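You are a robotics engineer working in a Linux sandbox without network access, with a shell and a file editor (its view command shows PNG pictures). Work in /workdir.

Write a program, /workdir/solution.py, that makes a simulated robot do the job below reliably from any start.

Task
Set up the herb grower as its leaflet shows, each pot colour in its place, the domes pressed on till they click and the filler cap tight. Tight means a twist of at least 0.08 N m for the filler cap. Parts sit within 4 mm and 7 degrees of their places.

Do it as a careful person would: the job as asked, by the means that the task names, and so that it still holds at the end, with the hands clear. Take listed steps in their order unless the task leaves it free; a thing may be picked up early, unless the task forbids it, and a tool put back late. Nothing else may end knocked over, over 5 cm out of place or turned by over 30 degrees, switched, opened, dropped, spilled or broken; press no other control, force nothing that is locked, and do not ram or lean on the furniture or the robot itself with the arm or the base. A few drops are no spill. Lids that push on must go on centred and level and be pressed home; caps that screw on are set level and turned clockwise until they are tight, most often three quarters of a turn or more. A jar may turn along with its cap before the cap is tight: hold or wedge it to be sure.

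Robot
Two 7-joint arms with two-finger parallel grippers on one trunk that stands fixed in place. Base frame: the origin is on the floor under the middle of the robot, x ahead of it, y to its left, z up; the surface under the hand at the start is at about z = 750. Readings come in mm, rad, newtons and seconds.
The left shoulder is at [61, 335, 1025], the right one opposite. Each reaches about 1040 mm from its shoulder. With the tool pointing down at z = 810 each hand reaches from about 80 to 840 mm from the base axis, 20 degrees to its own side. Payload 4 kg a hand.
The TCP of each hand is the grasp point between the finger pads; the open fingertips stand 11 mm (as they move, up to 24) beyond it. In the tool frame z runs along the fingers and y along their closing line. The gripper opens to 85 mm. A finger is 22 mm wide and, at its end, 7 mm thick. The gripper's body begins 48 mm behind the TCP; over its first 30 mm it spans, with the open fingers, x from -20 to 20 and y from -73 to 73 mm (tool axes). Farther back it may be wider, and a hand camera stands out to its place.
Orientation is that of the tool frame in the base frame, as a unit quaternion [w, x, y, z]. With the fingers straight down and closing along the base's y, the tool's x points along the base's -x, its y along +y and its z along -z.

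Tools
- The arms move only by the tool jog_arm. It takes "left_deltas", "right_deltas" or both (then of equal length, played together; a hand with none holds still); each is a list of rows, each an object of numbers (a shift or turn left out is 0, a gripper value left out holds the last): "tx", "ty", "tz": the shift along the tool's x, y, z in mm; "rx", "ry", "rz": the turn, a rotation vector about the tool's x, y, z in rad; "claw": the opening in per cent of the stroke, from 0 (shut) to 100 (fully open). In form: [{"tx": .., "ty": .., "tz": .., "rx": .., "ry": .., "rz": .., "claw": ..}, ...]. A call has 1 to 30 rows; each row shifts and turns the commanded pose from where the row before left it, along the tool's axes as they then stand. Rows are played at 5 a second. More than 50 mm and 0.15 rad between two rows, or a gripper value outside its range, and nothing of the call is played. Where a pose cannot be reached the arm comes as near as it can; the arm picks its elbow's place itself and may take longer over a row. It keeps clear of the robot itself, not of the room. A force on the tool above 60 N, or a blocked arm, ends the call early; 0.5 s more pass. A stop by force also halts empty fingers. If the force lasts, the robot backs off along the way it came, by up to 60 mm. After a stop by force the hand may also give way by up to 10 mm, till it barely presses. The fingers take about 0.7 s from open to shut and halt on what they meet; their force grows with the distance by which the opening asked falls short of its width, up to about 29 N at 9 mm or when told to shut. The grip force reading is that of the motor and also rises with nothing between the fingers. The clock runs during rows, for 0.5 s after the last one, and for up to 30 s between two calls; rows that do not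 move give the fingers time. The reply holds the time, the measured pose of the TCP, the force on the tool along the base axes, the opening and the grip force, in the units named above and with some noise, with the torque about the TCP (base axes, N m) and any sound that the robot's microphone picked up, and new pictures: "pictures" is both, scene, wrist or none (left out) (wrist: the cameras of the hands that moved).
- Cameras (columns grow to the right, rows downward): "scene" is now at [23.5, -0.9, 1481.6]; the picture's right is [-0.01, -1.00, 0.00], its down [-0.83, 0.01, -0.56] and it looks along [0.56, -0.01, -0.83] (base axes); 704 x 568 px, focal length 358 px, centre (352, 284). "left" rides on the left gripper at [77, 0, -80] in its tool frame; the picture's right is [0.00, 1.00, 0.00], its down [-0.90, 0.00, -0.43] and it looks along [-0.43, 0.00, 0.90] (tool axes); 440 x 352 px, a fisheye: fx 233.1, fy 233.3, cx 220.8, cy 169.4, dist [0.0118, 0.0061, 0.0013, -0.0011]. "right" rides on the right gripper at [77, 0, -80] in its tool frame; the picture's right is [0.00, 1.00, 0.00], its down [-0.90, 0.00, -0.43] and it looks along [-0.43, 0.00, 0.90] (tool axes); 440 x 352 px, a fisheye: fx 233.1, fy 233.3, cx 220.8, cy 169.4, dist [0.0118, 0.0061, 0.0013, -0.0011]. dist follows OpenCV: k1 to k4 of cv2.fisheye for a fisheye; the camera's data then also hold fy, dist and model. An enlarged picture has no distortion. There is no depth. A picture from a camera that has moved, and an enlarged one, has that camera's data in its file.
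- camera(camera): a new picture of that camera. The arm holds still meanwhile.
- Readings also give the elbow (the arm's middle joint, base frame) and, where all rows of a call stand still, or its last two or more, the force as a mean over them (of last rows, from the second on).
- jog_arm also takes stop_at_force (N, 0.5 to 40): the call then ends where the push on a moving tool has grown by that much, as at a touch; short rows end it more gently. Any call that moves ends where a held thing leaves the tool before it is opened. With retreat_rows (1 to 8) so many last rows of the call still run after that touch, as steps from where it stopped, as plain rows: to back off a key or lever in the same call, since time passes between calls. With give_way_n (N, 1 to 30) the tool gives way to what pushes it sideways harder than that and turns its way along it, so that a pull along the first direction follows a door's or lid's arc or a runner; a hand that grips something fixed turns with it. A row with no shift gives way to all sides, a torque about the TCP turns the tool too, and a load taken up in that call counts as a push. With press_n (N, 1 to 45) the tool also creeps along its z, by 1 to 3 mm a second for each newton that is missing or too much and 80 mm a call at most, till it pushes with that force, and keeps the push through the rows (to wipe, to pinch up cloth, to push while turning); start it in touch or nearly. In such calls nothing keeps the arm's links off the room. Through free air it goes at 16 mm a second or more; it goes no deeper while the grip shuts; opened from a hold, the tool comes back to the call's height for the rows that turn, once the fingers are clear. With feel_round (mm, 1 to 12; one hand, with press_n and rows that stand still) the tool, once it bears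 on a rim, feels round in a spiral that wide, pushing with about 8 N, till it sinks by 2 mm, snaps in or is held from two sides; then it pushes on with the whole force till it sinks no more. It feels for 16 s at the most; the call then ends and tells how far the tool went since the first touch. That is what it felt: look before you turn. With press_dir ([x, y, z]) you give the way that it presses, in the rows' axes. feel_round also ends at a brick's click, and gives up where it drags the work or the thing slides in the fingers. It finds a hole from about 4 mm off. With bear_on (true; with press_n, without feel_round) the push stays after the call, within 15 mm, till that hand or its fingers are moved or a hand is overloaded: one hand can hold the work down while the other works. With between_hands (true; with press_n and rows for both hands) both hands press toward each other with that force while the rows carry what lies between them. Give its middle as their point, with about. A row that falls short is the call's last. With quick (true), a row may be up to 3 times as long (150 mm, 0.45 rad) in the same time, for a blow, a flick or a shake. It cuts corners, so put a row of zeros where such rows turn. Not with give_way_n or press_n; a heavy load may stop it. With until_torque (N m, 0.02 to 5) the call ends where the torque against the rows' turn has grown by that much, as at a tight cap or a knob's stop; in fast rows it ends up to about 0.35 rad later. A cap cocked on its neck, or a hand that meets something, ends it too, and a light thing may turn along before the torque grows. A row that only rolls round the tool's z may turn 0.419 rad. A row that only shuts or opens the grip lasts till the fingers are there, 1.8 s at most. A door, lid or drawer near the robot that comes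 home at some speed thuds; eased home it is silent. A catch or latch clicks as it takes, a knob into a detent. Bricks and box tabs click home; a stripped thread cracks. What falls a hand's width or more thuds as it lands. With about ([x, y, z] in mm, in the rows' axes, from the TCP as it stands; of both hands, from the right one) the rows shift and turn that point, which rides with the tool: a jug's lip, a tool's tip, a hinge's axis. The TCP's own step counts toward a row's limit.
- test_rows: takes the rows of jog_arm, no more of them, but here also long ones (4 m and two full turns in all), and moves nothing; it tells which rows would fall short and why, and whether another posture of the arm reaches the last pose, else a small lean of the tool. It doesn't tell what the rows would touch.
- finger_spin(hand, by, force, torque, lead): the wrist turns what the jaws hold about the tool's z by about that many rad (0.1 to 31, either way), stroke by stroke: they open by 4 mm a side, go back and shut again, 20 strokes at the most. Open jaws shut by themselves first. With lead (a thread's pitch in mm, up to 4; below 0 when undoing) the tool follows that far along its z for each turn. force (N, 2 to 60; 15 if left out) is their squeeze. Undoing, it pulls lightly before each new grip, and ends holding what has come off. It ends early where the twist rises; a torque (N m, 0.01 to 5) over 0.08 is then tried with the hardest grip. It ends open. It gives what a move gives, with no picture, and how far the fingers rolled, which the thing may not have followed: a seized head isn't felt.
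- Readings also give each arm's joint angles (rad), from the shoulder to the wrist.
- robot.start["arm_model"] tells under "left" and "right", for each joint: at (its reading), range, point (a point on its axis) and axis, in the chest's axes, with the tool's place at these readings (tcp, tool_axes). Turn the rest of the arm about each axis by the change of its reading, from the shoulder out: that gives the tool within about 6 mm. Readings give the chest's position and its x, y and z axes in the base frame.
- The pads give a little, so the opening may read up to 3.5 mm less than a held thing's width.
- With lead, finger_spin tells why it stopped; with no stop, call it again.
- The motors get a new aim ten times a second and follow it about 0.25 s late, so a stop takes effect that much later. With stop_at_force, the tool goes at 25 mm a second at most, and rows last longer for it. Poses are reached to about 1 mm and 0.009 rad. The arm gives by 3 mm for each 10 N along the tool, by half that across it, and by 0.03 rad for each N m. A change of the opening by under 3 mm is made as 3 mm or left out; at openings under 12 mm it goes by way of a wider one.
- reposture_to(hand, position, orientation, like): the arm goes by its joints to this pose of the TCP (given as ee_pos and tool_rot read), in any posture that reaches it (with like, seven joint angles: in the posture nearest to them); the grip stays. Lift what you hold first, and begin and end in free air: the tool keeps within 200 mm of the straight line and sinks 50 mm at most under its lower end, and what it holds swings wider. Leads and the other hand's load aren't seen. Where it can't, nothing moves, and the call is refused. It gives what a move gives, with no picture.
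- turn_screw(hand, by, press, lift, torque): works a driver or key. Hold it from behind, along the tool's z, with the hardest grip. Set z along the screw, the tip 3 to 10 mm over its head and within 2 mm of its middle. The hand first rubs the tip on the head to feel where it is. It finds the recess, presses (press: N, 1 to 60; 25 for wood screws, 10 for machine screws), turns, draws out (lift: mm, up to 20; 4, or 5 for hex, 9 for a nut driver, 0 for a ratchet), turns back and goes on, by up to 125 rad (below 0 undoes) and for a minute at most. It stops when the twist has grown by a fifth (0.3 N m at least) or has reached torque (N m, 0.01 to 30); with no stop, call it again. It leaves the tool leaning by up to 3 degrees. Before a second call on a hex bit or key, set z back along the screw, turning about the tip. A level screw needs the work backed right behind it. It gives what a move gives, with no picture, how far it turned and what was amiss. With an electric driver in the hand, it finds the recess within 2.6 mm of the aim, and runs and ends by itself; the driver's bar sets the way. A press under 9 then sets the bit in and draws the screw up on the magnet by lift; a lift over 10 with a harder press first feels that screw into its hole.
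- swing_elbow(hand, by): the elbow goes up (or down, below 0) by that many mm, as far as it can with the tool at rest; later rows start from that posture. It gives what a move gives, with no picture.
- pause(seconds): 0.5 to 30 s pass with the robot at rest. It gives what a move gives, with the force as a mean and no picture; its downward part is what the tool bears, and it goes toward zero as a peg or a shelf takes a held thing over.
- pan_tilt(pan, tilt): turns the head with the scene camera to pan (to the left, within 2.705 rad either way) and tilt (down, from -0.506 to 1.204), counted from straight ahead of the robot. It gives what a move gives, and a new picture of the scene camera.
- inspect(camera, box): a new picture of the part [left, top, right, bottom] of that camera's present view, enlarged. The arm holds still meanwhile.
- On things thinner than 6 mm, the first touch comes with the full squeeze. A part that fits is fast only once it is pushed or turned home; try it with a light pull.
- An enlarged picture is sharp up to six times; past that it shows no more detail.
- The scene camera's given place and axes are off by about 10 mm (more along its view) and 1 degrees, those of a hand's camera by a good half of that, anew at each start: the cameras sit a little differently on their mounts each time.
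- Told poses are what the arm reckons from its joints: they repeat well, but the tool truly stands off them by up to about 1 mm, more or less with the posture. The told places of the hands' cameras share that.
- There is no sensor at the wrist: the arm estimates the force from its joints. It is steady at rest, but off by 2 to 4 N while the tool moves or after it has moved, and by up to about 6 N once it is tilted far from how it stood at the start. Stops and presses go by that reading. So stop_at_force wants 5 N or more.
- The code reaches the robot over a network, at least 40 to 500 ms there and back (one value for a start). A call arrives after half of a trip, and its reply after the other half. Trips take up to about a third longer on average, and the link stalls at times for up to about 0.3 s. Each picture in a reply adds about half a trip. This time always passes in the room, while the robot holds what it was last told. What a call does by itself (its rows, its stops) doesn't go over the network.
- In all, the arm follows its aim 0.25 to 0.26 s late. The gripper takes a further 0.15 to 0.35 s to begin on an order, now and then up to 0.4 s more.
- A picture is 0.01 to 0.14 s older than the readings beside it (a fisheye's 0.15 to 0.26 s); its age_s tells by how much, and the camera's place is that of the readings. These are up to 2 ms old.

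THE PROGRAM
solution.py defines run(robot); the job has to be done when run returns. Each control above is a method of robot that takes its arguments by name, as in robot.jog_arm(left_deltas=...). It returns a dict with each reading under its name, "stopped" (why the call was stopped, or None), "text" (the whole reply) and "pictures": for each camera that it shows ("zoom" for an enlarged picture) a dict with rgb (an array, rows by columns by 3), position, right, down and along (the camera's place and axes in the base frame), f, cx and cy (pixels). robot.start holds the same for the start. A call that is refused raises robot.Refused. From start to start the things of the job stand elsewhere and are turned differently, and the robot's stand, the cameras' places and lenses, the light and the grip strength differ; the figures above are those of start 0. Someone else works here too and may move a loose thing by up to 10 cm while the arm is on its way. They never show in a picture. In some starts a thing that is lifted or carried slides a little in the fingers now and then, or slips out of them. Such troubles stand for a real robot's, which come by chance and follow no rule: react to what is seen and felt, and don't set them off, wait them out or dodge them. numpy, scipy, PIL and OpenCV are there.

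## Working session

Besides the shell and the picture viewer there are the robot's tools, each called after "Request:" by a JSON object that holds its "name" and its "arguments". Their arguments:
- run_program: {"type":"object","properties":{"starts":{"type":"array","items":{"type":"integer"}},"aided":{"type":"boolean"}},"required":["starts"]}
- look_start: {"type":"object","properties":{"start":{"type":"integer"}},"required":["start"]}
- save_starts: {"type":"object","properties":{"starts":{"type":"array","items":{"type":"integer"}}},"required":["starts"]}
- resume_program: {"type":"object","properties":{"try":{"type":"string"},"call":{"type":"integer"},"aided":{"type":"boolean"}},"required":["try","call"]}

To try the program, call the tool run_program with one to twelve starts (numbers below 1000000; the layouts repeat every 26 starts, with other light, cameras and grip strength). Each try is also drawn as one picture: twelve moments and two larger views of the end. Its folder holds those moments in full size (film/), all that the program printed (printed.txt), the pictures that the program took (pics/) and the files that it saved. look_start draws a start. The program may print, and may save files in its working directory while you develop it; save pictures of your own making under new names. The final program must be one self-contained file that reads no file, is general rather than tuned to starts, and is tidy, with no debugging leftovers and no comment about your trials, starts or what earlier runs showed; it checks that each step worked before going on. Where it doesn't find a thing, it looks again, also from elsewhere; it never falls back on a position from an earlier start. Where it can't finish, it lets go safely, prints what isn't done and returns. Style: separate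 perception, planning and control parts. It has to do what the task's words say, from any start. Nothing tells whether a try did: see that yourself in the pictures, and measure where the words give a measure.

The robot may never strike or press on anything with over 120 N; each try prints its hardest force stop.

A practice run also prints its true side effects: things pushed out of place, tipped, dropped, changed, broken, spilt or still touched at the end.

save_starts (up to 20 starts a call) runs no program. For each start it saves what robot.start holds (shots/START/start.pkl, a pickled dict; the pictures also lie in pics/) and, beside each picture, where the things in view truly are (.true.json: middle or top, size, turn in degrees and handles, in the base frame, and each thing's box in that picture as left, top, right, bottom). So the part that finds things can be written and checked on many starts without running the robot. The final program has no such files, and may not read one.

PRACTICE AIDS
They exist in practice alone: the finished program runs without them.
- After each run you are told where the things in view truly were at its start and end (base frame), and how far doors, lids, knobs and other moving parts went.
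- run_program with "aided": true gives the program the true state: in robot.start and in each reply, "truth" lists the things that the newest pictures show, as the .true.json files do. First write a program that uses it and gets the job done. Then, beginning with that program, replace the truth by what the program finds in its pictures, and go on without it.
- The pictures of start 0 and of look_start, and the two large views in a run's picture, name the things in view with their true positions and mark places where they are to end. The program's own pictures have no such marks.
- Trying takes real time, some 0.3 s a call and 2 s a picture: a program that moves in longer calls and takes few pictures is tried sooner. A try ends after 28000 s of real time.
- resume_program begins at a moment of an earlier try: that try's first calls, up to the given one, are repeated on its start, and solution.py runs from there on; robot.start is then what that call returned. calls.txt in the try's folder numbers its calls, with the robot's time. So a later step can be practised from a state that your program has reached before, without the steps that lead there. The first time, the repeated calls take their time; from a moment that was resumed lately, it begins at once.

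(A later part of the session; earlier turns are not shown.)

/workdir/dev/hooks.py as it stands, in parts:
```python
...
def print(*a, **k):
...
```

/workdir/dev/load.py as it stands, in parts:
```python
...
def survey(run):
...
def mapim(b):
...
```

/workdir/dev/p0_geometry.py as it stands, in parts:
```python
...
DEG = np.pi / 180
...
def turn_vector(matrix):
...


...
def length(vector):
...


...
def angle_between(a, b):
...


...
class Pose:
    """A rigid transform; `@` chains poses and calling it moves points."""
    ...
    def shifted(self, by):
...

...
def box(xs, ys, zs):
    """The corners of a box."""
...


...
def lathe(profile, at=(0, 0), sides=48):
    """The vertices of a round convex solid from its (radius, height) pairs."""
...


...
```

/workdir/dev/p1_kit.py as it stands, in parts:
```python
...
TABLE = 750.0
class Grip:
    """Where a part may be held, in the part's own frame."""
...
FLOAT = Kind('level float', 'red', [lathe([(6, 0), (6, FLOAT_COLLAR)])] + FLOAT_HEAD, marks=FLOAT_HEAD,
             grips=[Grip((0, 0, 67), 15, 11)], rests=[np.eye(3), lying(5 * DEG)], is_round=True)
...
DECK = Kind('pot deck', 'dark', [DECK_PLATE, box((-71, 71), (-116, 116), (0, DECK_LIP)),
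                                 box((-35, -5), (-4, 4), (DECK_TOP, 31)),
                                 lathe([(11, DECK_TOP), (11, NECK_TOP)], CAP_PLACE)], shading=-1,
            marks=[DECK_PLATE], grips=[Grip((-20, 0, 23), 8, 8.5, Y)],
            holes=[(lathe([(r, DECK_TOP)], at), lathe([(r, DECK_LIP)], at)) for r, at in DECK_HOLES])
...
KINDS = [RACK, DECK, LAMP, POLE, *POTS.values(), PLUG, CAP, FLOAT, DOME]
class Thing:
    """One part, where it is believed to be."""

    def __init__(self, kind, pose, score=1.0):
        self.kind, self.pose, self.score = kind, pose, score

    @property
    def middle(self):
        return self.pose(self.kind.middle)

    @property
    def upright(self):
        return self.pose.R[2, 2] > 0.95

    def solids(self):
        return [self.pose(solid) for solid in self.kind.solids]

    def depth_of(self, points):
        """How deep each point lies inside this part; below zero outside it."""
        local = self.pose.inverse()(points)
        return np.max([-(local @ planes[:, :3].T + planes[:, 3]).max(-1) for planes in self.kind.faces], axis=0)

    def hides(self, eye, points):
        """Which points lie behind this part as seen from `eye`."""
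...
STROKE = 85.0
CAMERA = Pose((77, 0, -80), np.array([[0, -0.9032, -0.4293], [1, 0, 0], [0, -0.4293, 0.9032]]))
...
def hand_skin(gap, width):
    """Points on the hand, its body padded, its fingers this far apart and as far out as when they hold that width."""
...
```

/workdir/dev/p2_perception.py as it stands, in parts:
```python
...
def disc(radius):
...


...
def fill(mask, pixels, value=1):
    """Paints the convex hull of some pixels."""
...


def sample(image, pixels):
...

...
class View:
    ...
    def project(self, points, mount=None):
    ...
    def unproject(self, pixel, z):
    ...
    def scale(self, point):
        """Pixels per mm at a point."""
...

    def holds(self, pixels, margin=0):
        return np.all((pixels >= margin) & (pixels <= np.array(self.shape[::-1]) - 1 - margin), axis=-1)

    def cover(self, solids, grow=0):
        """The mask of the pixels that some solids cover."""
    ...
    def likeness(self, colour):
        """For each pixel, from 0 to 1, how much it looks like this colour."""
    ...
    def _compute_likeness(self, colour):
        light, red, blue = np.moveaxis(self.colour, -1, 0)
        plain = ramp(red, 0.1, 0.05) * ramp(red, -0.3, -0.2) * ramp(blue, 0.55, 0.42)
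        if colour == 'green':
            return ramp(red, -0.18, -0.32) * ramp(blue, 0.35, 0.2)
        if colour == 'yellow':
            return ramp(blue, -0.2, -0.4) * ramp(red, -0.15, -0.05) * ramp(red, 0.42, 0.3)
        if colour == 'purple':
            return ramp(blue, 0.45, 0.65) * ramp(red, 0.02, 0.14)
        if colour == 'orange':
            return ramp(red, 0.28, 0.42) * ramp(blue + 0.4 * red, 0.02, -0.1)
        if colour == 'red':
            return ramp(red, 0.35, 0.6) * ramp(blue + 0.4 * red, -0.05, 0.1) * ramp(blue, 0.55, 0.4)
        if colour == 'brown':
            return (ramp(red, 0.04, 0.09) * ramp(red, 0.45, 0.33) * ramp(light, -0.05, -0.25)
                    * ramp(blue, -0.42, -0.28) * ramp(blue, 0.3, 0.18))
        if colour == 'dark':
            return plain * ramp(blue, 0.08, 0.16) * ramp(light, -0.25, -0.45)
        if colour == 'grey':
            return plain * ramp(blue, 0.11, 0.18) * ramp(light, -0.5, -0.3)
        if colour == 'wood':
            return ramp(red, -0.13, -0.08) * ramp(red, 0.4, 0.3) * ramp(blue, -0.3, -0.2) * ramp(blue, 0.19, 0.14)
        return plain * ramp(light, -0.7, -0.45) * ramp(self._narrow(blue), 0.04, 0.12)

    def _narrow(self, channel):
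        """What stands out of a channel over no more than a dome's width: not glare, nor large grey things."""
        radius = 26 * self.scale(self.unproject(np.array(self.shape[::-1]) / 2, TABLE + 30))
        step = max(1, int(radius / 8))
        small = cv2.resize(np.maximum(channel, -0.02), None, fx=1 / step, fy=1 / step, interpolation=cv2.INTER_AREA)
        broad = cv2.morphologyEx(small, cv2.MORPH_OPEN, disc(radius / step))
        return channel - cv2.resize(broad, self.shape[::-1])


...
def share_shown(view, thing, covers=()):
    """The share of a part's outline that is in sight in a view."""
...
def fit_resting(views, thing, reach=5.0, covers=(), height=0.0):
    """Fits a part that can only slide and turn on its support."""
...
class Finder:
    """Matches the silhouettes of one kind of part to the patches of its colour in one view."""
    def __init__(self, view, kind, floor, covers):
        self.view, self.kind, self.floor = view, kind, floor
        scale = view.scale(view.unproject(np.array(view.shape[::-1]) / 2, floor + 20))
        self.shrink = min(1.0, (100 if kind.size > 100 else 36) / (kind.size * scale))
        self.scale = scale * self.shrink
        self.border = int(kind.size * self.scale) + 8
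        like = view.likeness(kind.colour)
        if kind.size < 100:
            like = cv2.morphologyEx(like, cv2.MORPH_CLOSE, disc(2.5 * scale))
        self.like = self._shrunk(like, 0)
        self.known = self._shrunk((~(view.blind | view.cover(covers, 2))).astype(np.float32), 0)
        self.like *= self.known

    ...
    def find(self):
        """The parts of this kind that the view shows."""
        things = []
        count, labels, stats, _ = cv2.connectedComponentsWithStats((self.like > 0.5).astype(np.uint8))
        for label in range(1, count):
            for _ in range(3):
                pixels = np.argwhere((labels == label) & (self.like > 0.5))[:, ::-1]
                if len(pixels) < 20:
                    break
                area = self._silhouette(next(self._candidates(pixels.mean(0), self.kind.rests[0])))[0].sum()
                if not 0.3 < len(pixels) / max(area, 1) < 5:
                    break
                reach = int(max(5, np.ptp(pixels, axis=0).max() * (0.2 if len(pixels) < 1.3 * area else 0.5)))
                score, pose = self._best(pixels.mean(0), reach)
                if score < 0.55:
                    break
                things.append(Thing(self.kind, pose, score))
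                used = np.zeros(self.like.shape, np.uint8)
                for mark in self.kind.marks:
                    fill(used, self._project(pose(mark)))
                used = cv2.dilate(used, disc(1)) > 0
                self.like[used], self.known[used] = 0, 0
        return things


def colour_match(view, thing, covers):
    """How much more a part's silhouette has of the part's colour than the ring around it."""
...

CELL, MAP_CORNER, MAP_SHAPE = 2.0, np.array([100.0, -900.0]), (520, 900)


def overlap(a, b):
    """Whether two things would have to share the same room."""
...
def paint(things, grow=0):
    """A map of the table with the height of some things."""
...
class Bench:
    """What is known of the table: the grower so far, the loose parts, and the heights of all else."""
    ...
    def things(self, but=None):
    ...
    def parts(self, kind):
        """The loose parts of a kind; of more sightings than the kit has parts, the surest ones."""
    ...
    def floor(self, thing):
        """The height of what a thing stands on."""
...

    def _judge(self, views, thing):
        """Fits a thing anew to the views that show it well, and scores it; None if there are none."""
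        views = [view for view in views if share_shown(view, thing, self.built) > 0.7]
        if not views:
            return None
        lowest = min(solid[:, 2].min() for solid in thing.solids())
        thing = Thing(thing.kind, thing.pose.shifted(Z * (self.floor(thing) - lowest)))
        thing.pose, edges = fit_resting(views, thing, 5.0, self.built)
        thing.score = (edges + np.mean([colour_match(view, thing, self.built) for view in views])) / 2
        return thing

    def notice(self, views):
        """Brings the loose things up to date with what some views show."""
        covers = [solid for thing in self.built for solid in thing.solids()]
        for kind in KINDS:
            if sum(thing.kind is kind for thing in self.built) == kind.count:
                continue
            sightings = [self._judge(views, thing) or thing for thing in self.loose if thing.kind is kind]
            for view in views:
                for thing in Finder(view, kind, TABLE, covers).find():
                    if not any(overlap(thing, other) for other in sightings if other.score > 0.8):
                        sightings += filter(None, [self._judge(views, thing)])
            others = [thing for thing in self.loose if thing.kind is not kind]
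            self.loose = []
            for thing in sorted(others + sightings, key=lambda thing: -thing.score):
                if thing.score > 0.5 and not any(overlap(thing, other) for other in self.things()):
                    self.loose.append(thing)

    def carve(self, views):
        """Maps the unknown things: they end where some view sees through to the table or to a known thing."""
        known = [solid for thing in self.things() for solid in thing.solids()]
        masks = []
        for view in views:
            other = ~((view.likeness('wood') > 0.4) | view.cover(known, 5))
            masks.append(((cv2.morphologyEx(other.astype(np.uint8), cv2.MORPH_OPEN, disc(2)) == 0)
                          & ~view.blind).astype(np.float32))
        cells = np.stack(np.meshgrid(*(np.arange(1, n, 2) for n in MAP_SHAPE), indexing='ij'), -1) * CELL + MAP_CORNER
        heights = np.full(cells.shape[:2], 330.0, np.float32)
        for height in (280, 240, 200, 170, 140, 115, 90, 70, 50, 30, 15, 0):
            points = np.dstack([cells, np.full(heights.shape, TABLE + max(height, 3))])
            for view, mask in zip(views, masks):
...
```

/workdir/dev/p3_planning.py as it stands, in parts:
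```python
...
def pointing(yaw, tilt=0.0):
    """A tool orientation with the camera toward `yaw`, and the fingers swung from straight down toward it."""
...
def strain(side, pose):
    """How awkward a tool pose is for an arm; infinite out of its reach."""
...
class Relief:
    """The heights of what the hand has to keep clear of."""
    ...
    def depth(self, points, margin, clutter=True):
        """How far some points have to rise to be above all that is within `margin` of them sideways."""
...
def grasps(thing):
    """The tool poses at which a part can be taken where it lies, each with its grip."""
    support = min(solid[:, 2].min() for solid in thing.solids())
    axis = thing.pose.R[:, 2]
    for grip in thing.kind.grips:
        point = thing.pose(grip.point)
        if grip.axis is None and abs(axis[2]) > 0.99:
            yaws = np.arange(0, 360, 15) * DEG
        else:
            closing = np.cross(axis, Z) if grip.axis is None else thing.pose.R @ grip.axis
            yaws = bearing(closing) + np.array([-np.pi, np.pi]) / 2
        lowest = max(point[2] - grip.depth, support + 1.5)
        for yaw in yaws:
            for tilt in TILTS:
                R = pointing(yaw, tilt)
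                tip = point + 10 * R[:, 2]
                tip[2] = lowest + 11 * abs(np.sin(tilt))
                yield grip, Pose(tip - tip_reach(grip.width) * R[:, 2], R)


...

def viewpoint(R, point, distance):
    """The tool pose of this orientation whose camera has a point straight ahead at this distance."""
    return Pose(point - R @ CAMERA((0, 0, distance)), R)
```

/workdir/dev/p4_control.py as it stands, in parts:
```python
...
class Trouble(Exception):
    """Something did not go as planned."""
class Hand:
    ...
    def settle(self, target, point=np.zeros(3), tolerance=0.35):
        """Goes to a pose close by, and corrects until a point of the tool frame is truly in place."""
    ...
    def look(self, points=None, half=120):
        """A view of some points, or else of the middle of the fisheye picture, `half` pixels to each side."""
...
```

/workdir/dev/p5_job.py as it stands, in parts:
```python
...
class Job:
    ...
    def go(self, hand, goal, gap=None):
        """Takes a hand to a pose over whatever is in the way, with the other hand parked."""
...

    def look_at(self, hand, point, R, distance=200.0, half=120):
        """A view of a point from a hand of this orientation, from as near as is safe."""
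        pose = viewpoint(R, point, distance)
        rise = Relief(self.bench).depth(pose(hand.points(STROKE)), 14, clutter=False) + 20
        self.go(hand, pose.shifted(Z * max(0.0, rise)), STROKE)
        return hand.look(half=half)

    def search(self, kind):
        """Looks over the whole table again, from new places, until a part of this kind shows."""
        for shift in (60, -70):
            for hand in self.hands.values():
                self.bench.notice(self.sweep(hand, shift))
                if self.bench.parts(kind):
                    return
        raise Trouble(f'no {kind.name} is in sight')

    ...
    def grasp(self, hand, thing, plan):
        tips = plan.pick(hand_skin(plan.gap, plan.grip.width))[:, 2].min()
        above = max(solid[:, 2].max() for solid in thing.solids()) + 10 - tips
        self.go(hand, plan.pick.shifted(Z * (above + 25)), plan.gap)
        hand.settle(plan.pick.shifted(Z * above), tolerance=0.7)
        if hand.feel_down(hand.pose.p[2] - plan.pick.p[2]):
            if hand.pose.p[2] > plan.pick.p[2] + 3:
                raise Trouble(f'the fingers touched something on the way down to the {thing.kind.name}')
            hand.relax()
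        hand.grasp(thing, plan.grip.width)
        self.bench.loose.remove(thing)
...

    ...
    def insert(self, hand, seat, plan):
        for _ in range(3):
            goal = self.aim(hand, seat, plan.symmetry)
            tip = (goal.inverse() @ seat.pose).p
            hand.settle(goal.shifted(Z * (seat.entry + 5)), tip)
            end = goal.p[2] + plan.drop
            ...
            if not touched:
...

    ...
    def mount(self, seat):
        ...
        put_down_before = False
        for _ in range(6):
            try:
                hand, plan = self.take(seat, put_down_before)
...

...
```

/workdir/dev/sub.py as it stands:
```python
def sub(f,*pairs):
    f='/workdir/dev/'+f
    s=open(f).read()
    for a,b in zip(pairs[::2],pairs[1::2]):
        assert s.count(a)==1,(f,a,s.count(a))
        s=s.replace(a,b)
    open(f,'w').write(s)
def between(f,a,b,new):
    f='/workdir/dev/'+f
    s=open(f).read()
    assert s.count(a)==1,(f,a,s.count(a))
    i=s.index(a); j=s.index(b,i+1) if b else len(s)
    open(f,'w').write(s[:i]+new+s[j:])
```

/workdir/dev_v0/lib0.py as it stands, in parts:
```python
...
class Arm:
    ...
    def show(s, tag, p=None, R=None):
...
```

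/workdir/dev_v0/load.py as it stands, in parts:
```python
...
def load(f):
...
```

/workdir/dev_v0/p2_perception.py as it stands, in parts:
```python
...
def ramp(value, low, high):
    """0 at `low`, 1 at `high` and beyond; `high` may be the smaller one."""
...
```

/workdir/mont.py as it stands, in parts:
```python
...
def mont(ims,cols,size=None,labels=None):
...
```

View /workdir/tmp/m.png

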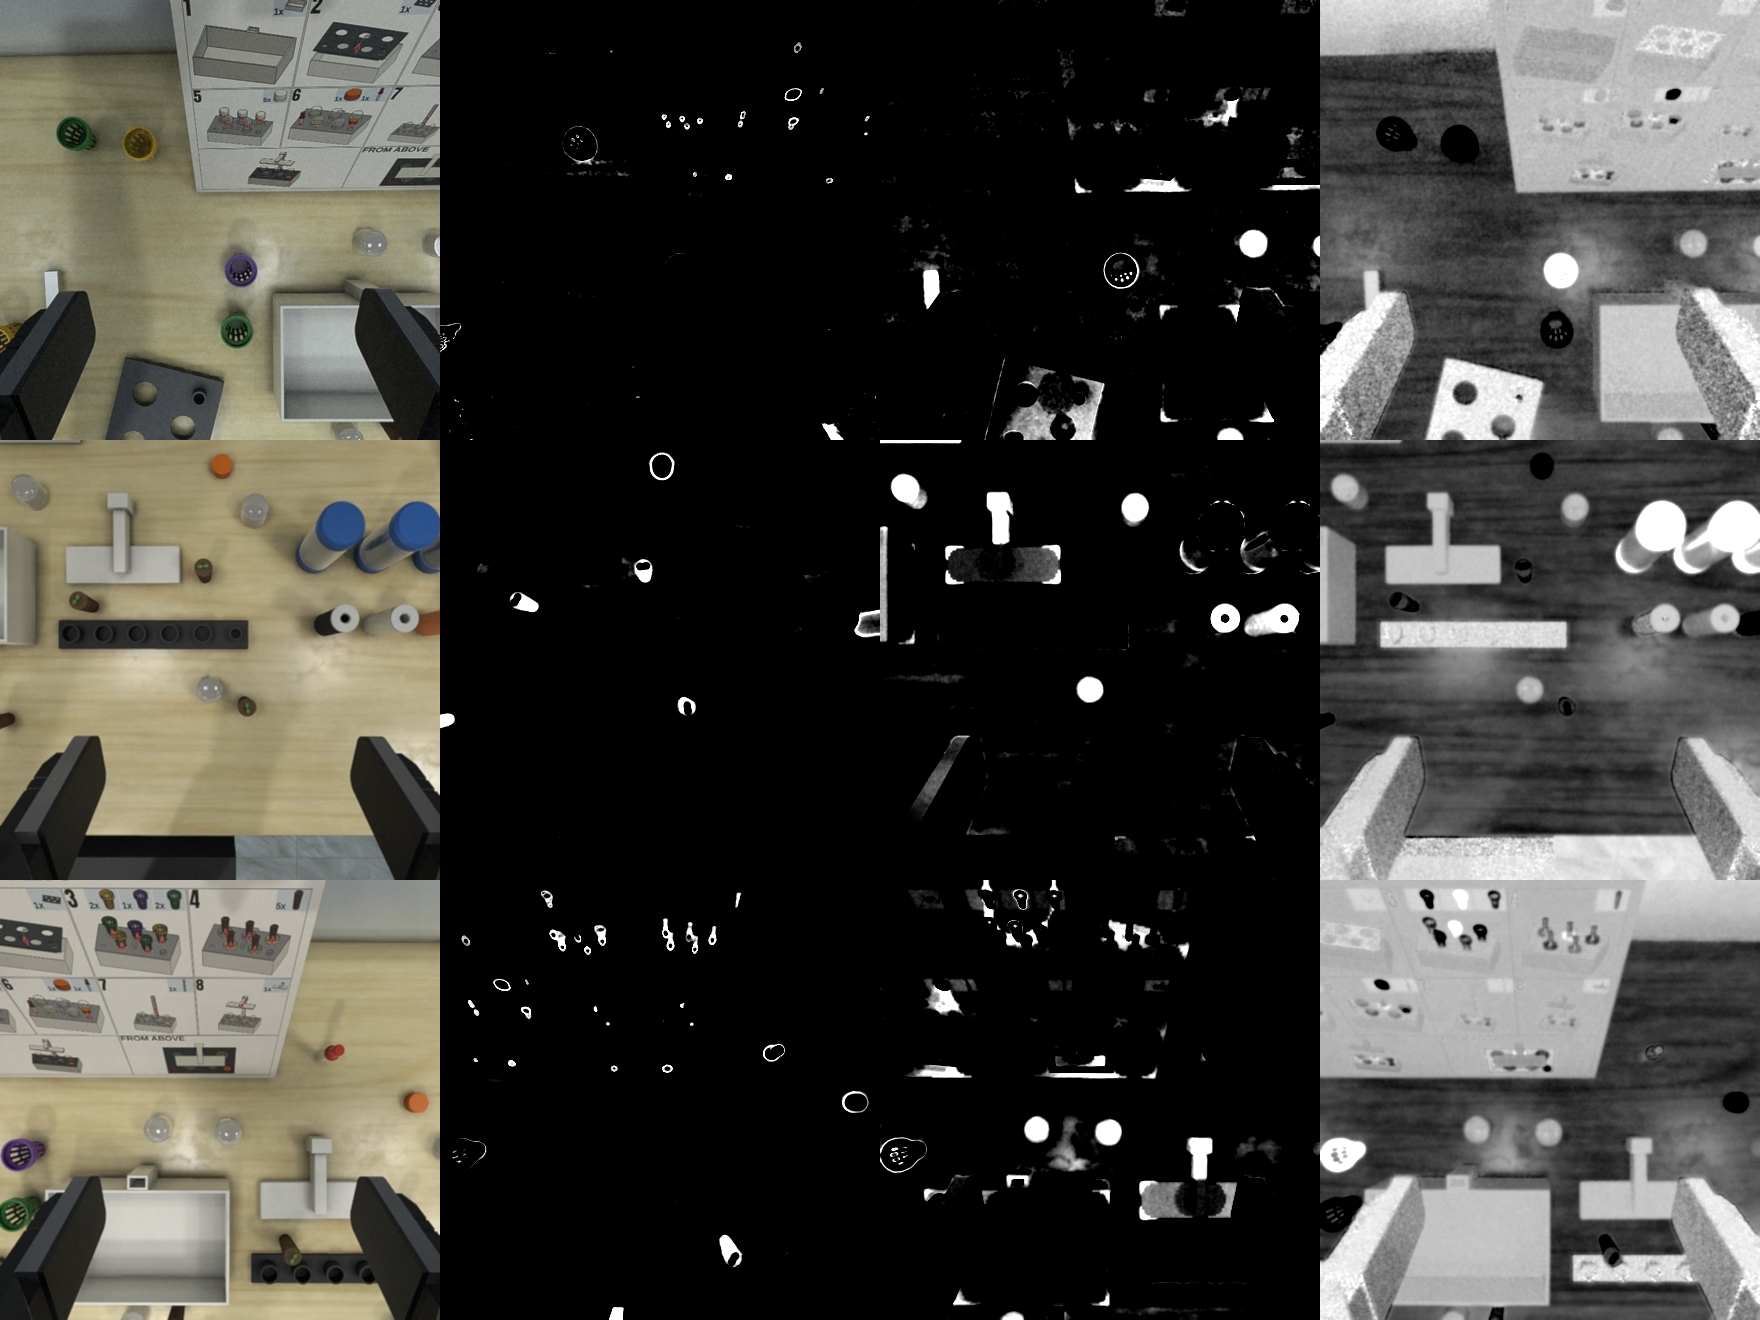

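```bash
cd /workdir && python3 - <<'EOF'
exec(open('dev/sub.py').read())
sub('p2_perception.py','''            return (ramp(red, 0.04, 0.09) * ramp(red, 0.45, 0.33) * ramp(light, -0.05, -0.25)
                    * ramp(blue, -0.42, -0.28) * ramp(blue, 0.3, 0.18))
''','''            peat = (ramp(red, 0.04, 0.09) * ramp(red, 0.45, 0.33) * ramp(light, -0.05, -0.25)
                    * ramp(blue, -0.42, -0.28) * ramp(blue, 0.3, 0.18))
            sprout = np.maximum(ramp(red + blue, -0.08, -0.16), ramp(light, -0.6, -0.75) * ramp(blue, 0.1, 0.05))
            near_peat = cv2.dilate(cv2.erode(peat, disc(1)), disc(7 * self.table_scale))
            return np.maximum(peat, sprout * ramp(red, 0.14, 0.1) * near_peat)
''','ramp(blue, 0.19, 0.14)','ramp(blue, 0.13, 0.08)',
'''        radius = 26 * self.scale(self.unproject(np.array(self.shape[::-1]) / 2, TABLE + 30))''','''        radius = 26 * self.table_scale''',
'''    def holds(''','''    @property
    def table_scale(self):
        return self.scale(self.unproject(np.array(self.shape[::-1]) / 2, TABLE + 25))

    def holds(''',
'''view.scale(view.unproject(np.array(view.shape[::-1]) / 2, floor + 20))''','view.table_scale','if score < 0.55:','if score < 0.45:')
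between('p2_perception.py','    def _judge(',None,'''    def _judge(self, views, thing):
        """Fits a thing anew to the views that show it well, and scores it; None if there are none."""
        views = [view for view in views if share_shown(view, thing, self.built) > 0.7]
        if not views:
            return None
        thing = Thing(thing.kind, thing.pose.shifted(Z * (self.floor(thing) - thing.bottom)))
        thing.pose, edges = fit_resting(views, thing, 5.0, self.built)
        colour = np.mean([colour_match(view, thing, self.built) for view in views])
        thing.score = (edges + colour) / 2 - 0.06 * (abs(thing.pose.R[2] - thing.kind.rests[0][2]).max() > 0.3)
        return thing

    def _recheck(self, views, thing):
        """A known thing as some views show it now; a glimpse at the border only tells that it is still there."""
        seen = self._judge(views, thing)
        central = any(view.holds(view.project(thing.middle), 0.2 * view.shape[0]) for view in views)
        return seen if seen and (central or seen.score < 0.4) else thing

    def notice(self, views):
        """Brings the loose things up to date with what some views show."""
        covers = [solid for thing in self.built for solid in thing.solids()]
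        for kind in KINDS:
            if sum(thing.kind is kind for thing in self.built) == kind.count:
                continue
            sightings = [self._recheck(views, thing) for thing in self.loose if thing.kind is kind]
            for view in views:
                for thing in Finder(view, kind, TABLE, covers).find():
                    if not any(other.score > 0.7 and length(thing.middle - other.middle) < 8 for other in sightings):
                        sightings += filter(None, [self._judge(views, thing)])
            others = [thing for thing in self.loose if thing.kind is not kind]
            self.loose = []
            for thing in sorted(others + sightings, key=lambda thing: -thing.score):
                if thing.score > 0.5 and not any(overlap(thing, other) for other in self.things()):
                    self.loose.append(thing)
        self.clutter[paint(self.sure_things(), 12) > TABLE] = TABLE

    def sure_things(self):
        return self.built + [thing for kind in KINDS for thing in self.parts(kind)]

    def carve(self, views):
        """Maps the unknown things: they stand where no view sees the table, as high as no view sees past them."""
        known = [solid for thing in self.sure_things() for solid in thing.solids()]
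        cells = np.stack(np.meshgrid(*(np.arange(1, n, 2) for n in MAP_SHAPE), indexing='ij'), -1) * CELL + MAP_CORNER
        heights, seen = np.full(cells.shape[:2], TALLEST, np.float32), np.zeros(cells.shape[:2], bool)
        for view in views:
            other = ~((view.likeness('wood') > 0.4) | view.cover(known, 5))
            other = cv2.morphologyEx(other.astype(np.uint8), cv2.MORPH_OPEN, disc(2)).astype(np.float32)
            blind = view.blind.astype(np.float32)
            for height in (0, 160, 200, 240, 280):
                pixels = view.project(np.dstack([cells, np.full(heights.shape, TABLE + max(height, 4))]))
                shown = view.holds(pixels) & (sample(blind, pixels) < 0.5)
                heights[shown & (sample(other, pixels) < 0.5) & (heights > height)] = height
                seen |= shown & (height == 0)
        table = np.zeros(heights.shape, np.uint8)
        fill(table, np.argwhere(cv2.erode((heights == 0).astype(np.uint8), disc(4)))[:, ::-1])
        heights[~(seen & (table > 0)) & (cells[..., 0] < self.tank.middle[0] + 200)] = 0
        heights = cv2.morphologyEx(heights, cv2.MORPH_OPEN, disc(1))
        self.clutter = TABLE + cv2.resize(heights, MAP_SHAPE[::-1], interpolation=cv2.INTER_NEAREST)
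''')
sub('p2_perception.py','''(520, 900)
''','''(520, 900)
TALLEST = 330.0                                 # the height taken for what no view sees past
''')
sub('p1_kit.py','''    def solids(self):
''','''    @property
    def bottom(self):
        return self.pose(self.kind.points)[:, 2].min()

    @property
    def top(self):
        return self.pose(self.kind.points)[:, 2].max()

    def solids(self):
''','Grip((-20, 0, 23), 8, 8.5, Y)','Grip((-20, 0, 23), 10, 8.5, Y)','box((-35, -5), (-4, 4)','box((-35, -5), (-5, 5)')
sub('p3_planning.py','''    support = min(solid[:, 2].min() for solid in thing.solids())
''','','support + 1.5','thing.bottom + 1.5')
between('p3_planning.py','def viewpoint(',None,'''def viewpoint(R, point, distance):
    """The tool pose of this orientation whose camera has a point straight ahead at this distance."""
    return Pose(point - R @ CAMERA((0, 0, distance)), R)


def plan_view(side, point, wanted, distance, bench):
    """A safe tool pose in reach from which a point is in plain sight, in an orientation near the wanted one."""
    relief, options = Relief(bench), []
    ring = point + lathe([(12, -8), (12, 12)], sides=6)
    covers = [thing for thing in bench.things() if 30 < length(thing.middle - point) < 200 and thing.top > point[2]]
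    for R in [wanted] + [pointing(yaw * DEG, tilt * DEG) for yaw in range(0, 360, 30) for tilt in (0, 12, 25, 40, 55)]:
        pose = viewpoint(R, point, distance)
        rise = max(0.0, relief.depth(pose(hand_skin(STROKE, STROKE)), 14) + 20)
        pose = pose.shifted(Z * rise)
        cost = strain(side, pose) + length(turn_vector(R @ wanted.T)) + rise / 40
        if cost < np.inf:
            eye = (pose @ CAMERA).p
            hidden = np.any([thing.hides(eye, ring) for thing in covers] + [np.zeros(len(ring))], axis=0).mean()
            options.append((cost + 6 * hidden + 3 * ramp(angle_between(eye - point, Z), 35 * DEG, 70 * DEG), pose))
    return min(options, key=lambda option: option[0], default=(0, None))[1]
''')
between('p5_job.py','    def look_at(','    def search(','''    def look_at(self, hand, point, R, distance, half=120):
        """A view of a point from about this far, with the hand in about this orientation."""
        pose = plan_view(hand.side, point, R, distance, self.bench)
        if pose is None:
            raise Trouble(f'the {hand.name} hand cannot get to see {point.round()}')
        self.go(hand, pose, STROKE)
        return hand.look(half=half)

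''')
sub('p5_job.py','max(solid[:, 2].max() for solid in thing.solids()) + 10','thing.top + 10','hand.settle(plan.pick.shifted(Z * above), tolerance=0.7)','hand.settle(plan.pick.shifted(Z * above), tolerance=0.8)',
 "hand.settle(goal.shifted(Z * (seat.entry + 5)), tip)","hand.settle(goal.shifted(Z * (seat.entry + 5)), tip, 0.4 if seat.push or seat.kind is FLOAT else 0.8)",
 '''        for _ in range(6):
            try''','''        for _ in range(3):
            try''')
EOF
python3 - <<'EOF'
exec(open('/workdir/dev/load.py').read())
ims=[]
for r in ('009_start0','009_start2'):
    V,tank=survey(r); b=Bench(tank); t0=time.time(); b.notice(V); t1=time.time(); b.carve(V); print(t1-t0,time.time()-t1)
    print('; '.join('%s %s %s%.2f'%(t.kind.name,t.middle[:2].round(),'' if t.upright else 'L ',t.score) for t in b.loose)); ims.append(mapim(b))
cv2.imwrite('/workdir/tmp/m.png',mont(ims,2))
EOF
./mk.sh
```

```text
20.183513164520264 0.330167293548584
lamp pole [582. 402.] L 0.95; rack [ 504. -337.] 0.93; lamp [ 641. -293.] 0.92; plug [ 377. -120.] 0.89; green pot [868. 352.] 0.88; pot deck [414. 254.] 0.88; plug [449. -87.] 0.86; filler cap [ 754. -440.] 0.84; yellow pot [853. 263.] 0.83; green pot [599. 134.] 0.83; plug [ 546. -247.] 0.82; level float [ 821. -300.] 0.81; plug [ 591. -415.] 0.81; plug [ 402. -473.] 0.80; yellow pot [585. 464.] 0.77; dome [ 684. -487.] 0.77; dome [435. -24.] 0.74; purple pot [681. 128.] 0.73; dome [ 710. -160.] 0.70; dome [ 423. -421.] 0.70; dome [716. -58.] 0.69; dome [ 526. -696.] L 0.63; lamp [578. 751.] 0.59; lamp pole [875. 713.] L 0.56; green pot [388. 707.] L 0.56; lamp [ 141. -545.] 0.55; rack [397. 204.] 0.53; rack [407. 314.] 0.52
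20.271053552627563 0.2971653938293457
lamp pole [506. 374.] L 0.95; plug [ 699. -207.] 0.94; lamp [ 690. -332.] 0.94; plug [ 660. -458.] 0.92; rack [ 506. -388.] 0.91; pot deck [410. 187.] 0.90; dome [375. -61.] 0.89; plug [ 395. -415.] 0.89; green pot [883. 347.] 0.89; dome [ 357. -195.] 0.88; green pot [758. 317.] 0.88; plug [ 351. -500.] 0.85; level float [ 582. -397.] 0.85; plug [ 863. -359.] 0.84; dome [ 417. -518.] 0.82; filler cap [ 815. -486.] 0.81; dome [ 696. -558.] 0.79; purple pot [543. 179.] 0.76; yellow pot [ 726. -116.] 0.75; dome [ 441. -218.] 0.71; yellow pot [683. 185.] 0.67; lamp pole [866. 724.] L 0.65; dome [ 528. -677.] L 0.61; rack [357. 212.] 0.59; lamp [ 143. -547.] 0.54; rack [ 179. -320.] 0.54; rack [180. 320.] 0.53; lamp [582. 701.] 0.51; lamp [242. 562.] 0.50
1661 solution.py
```

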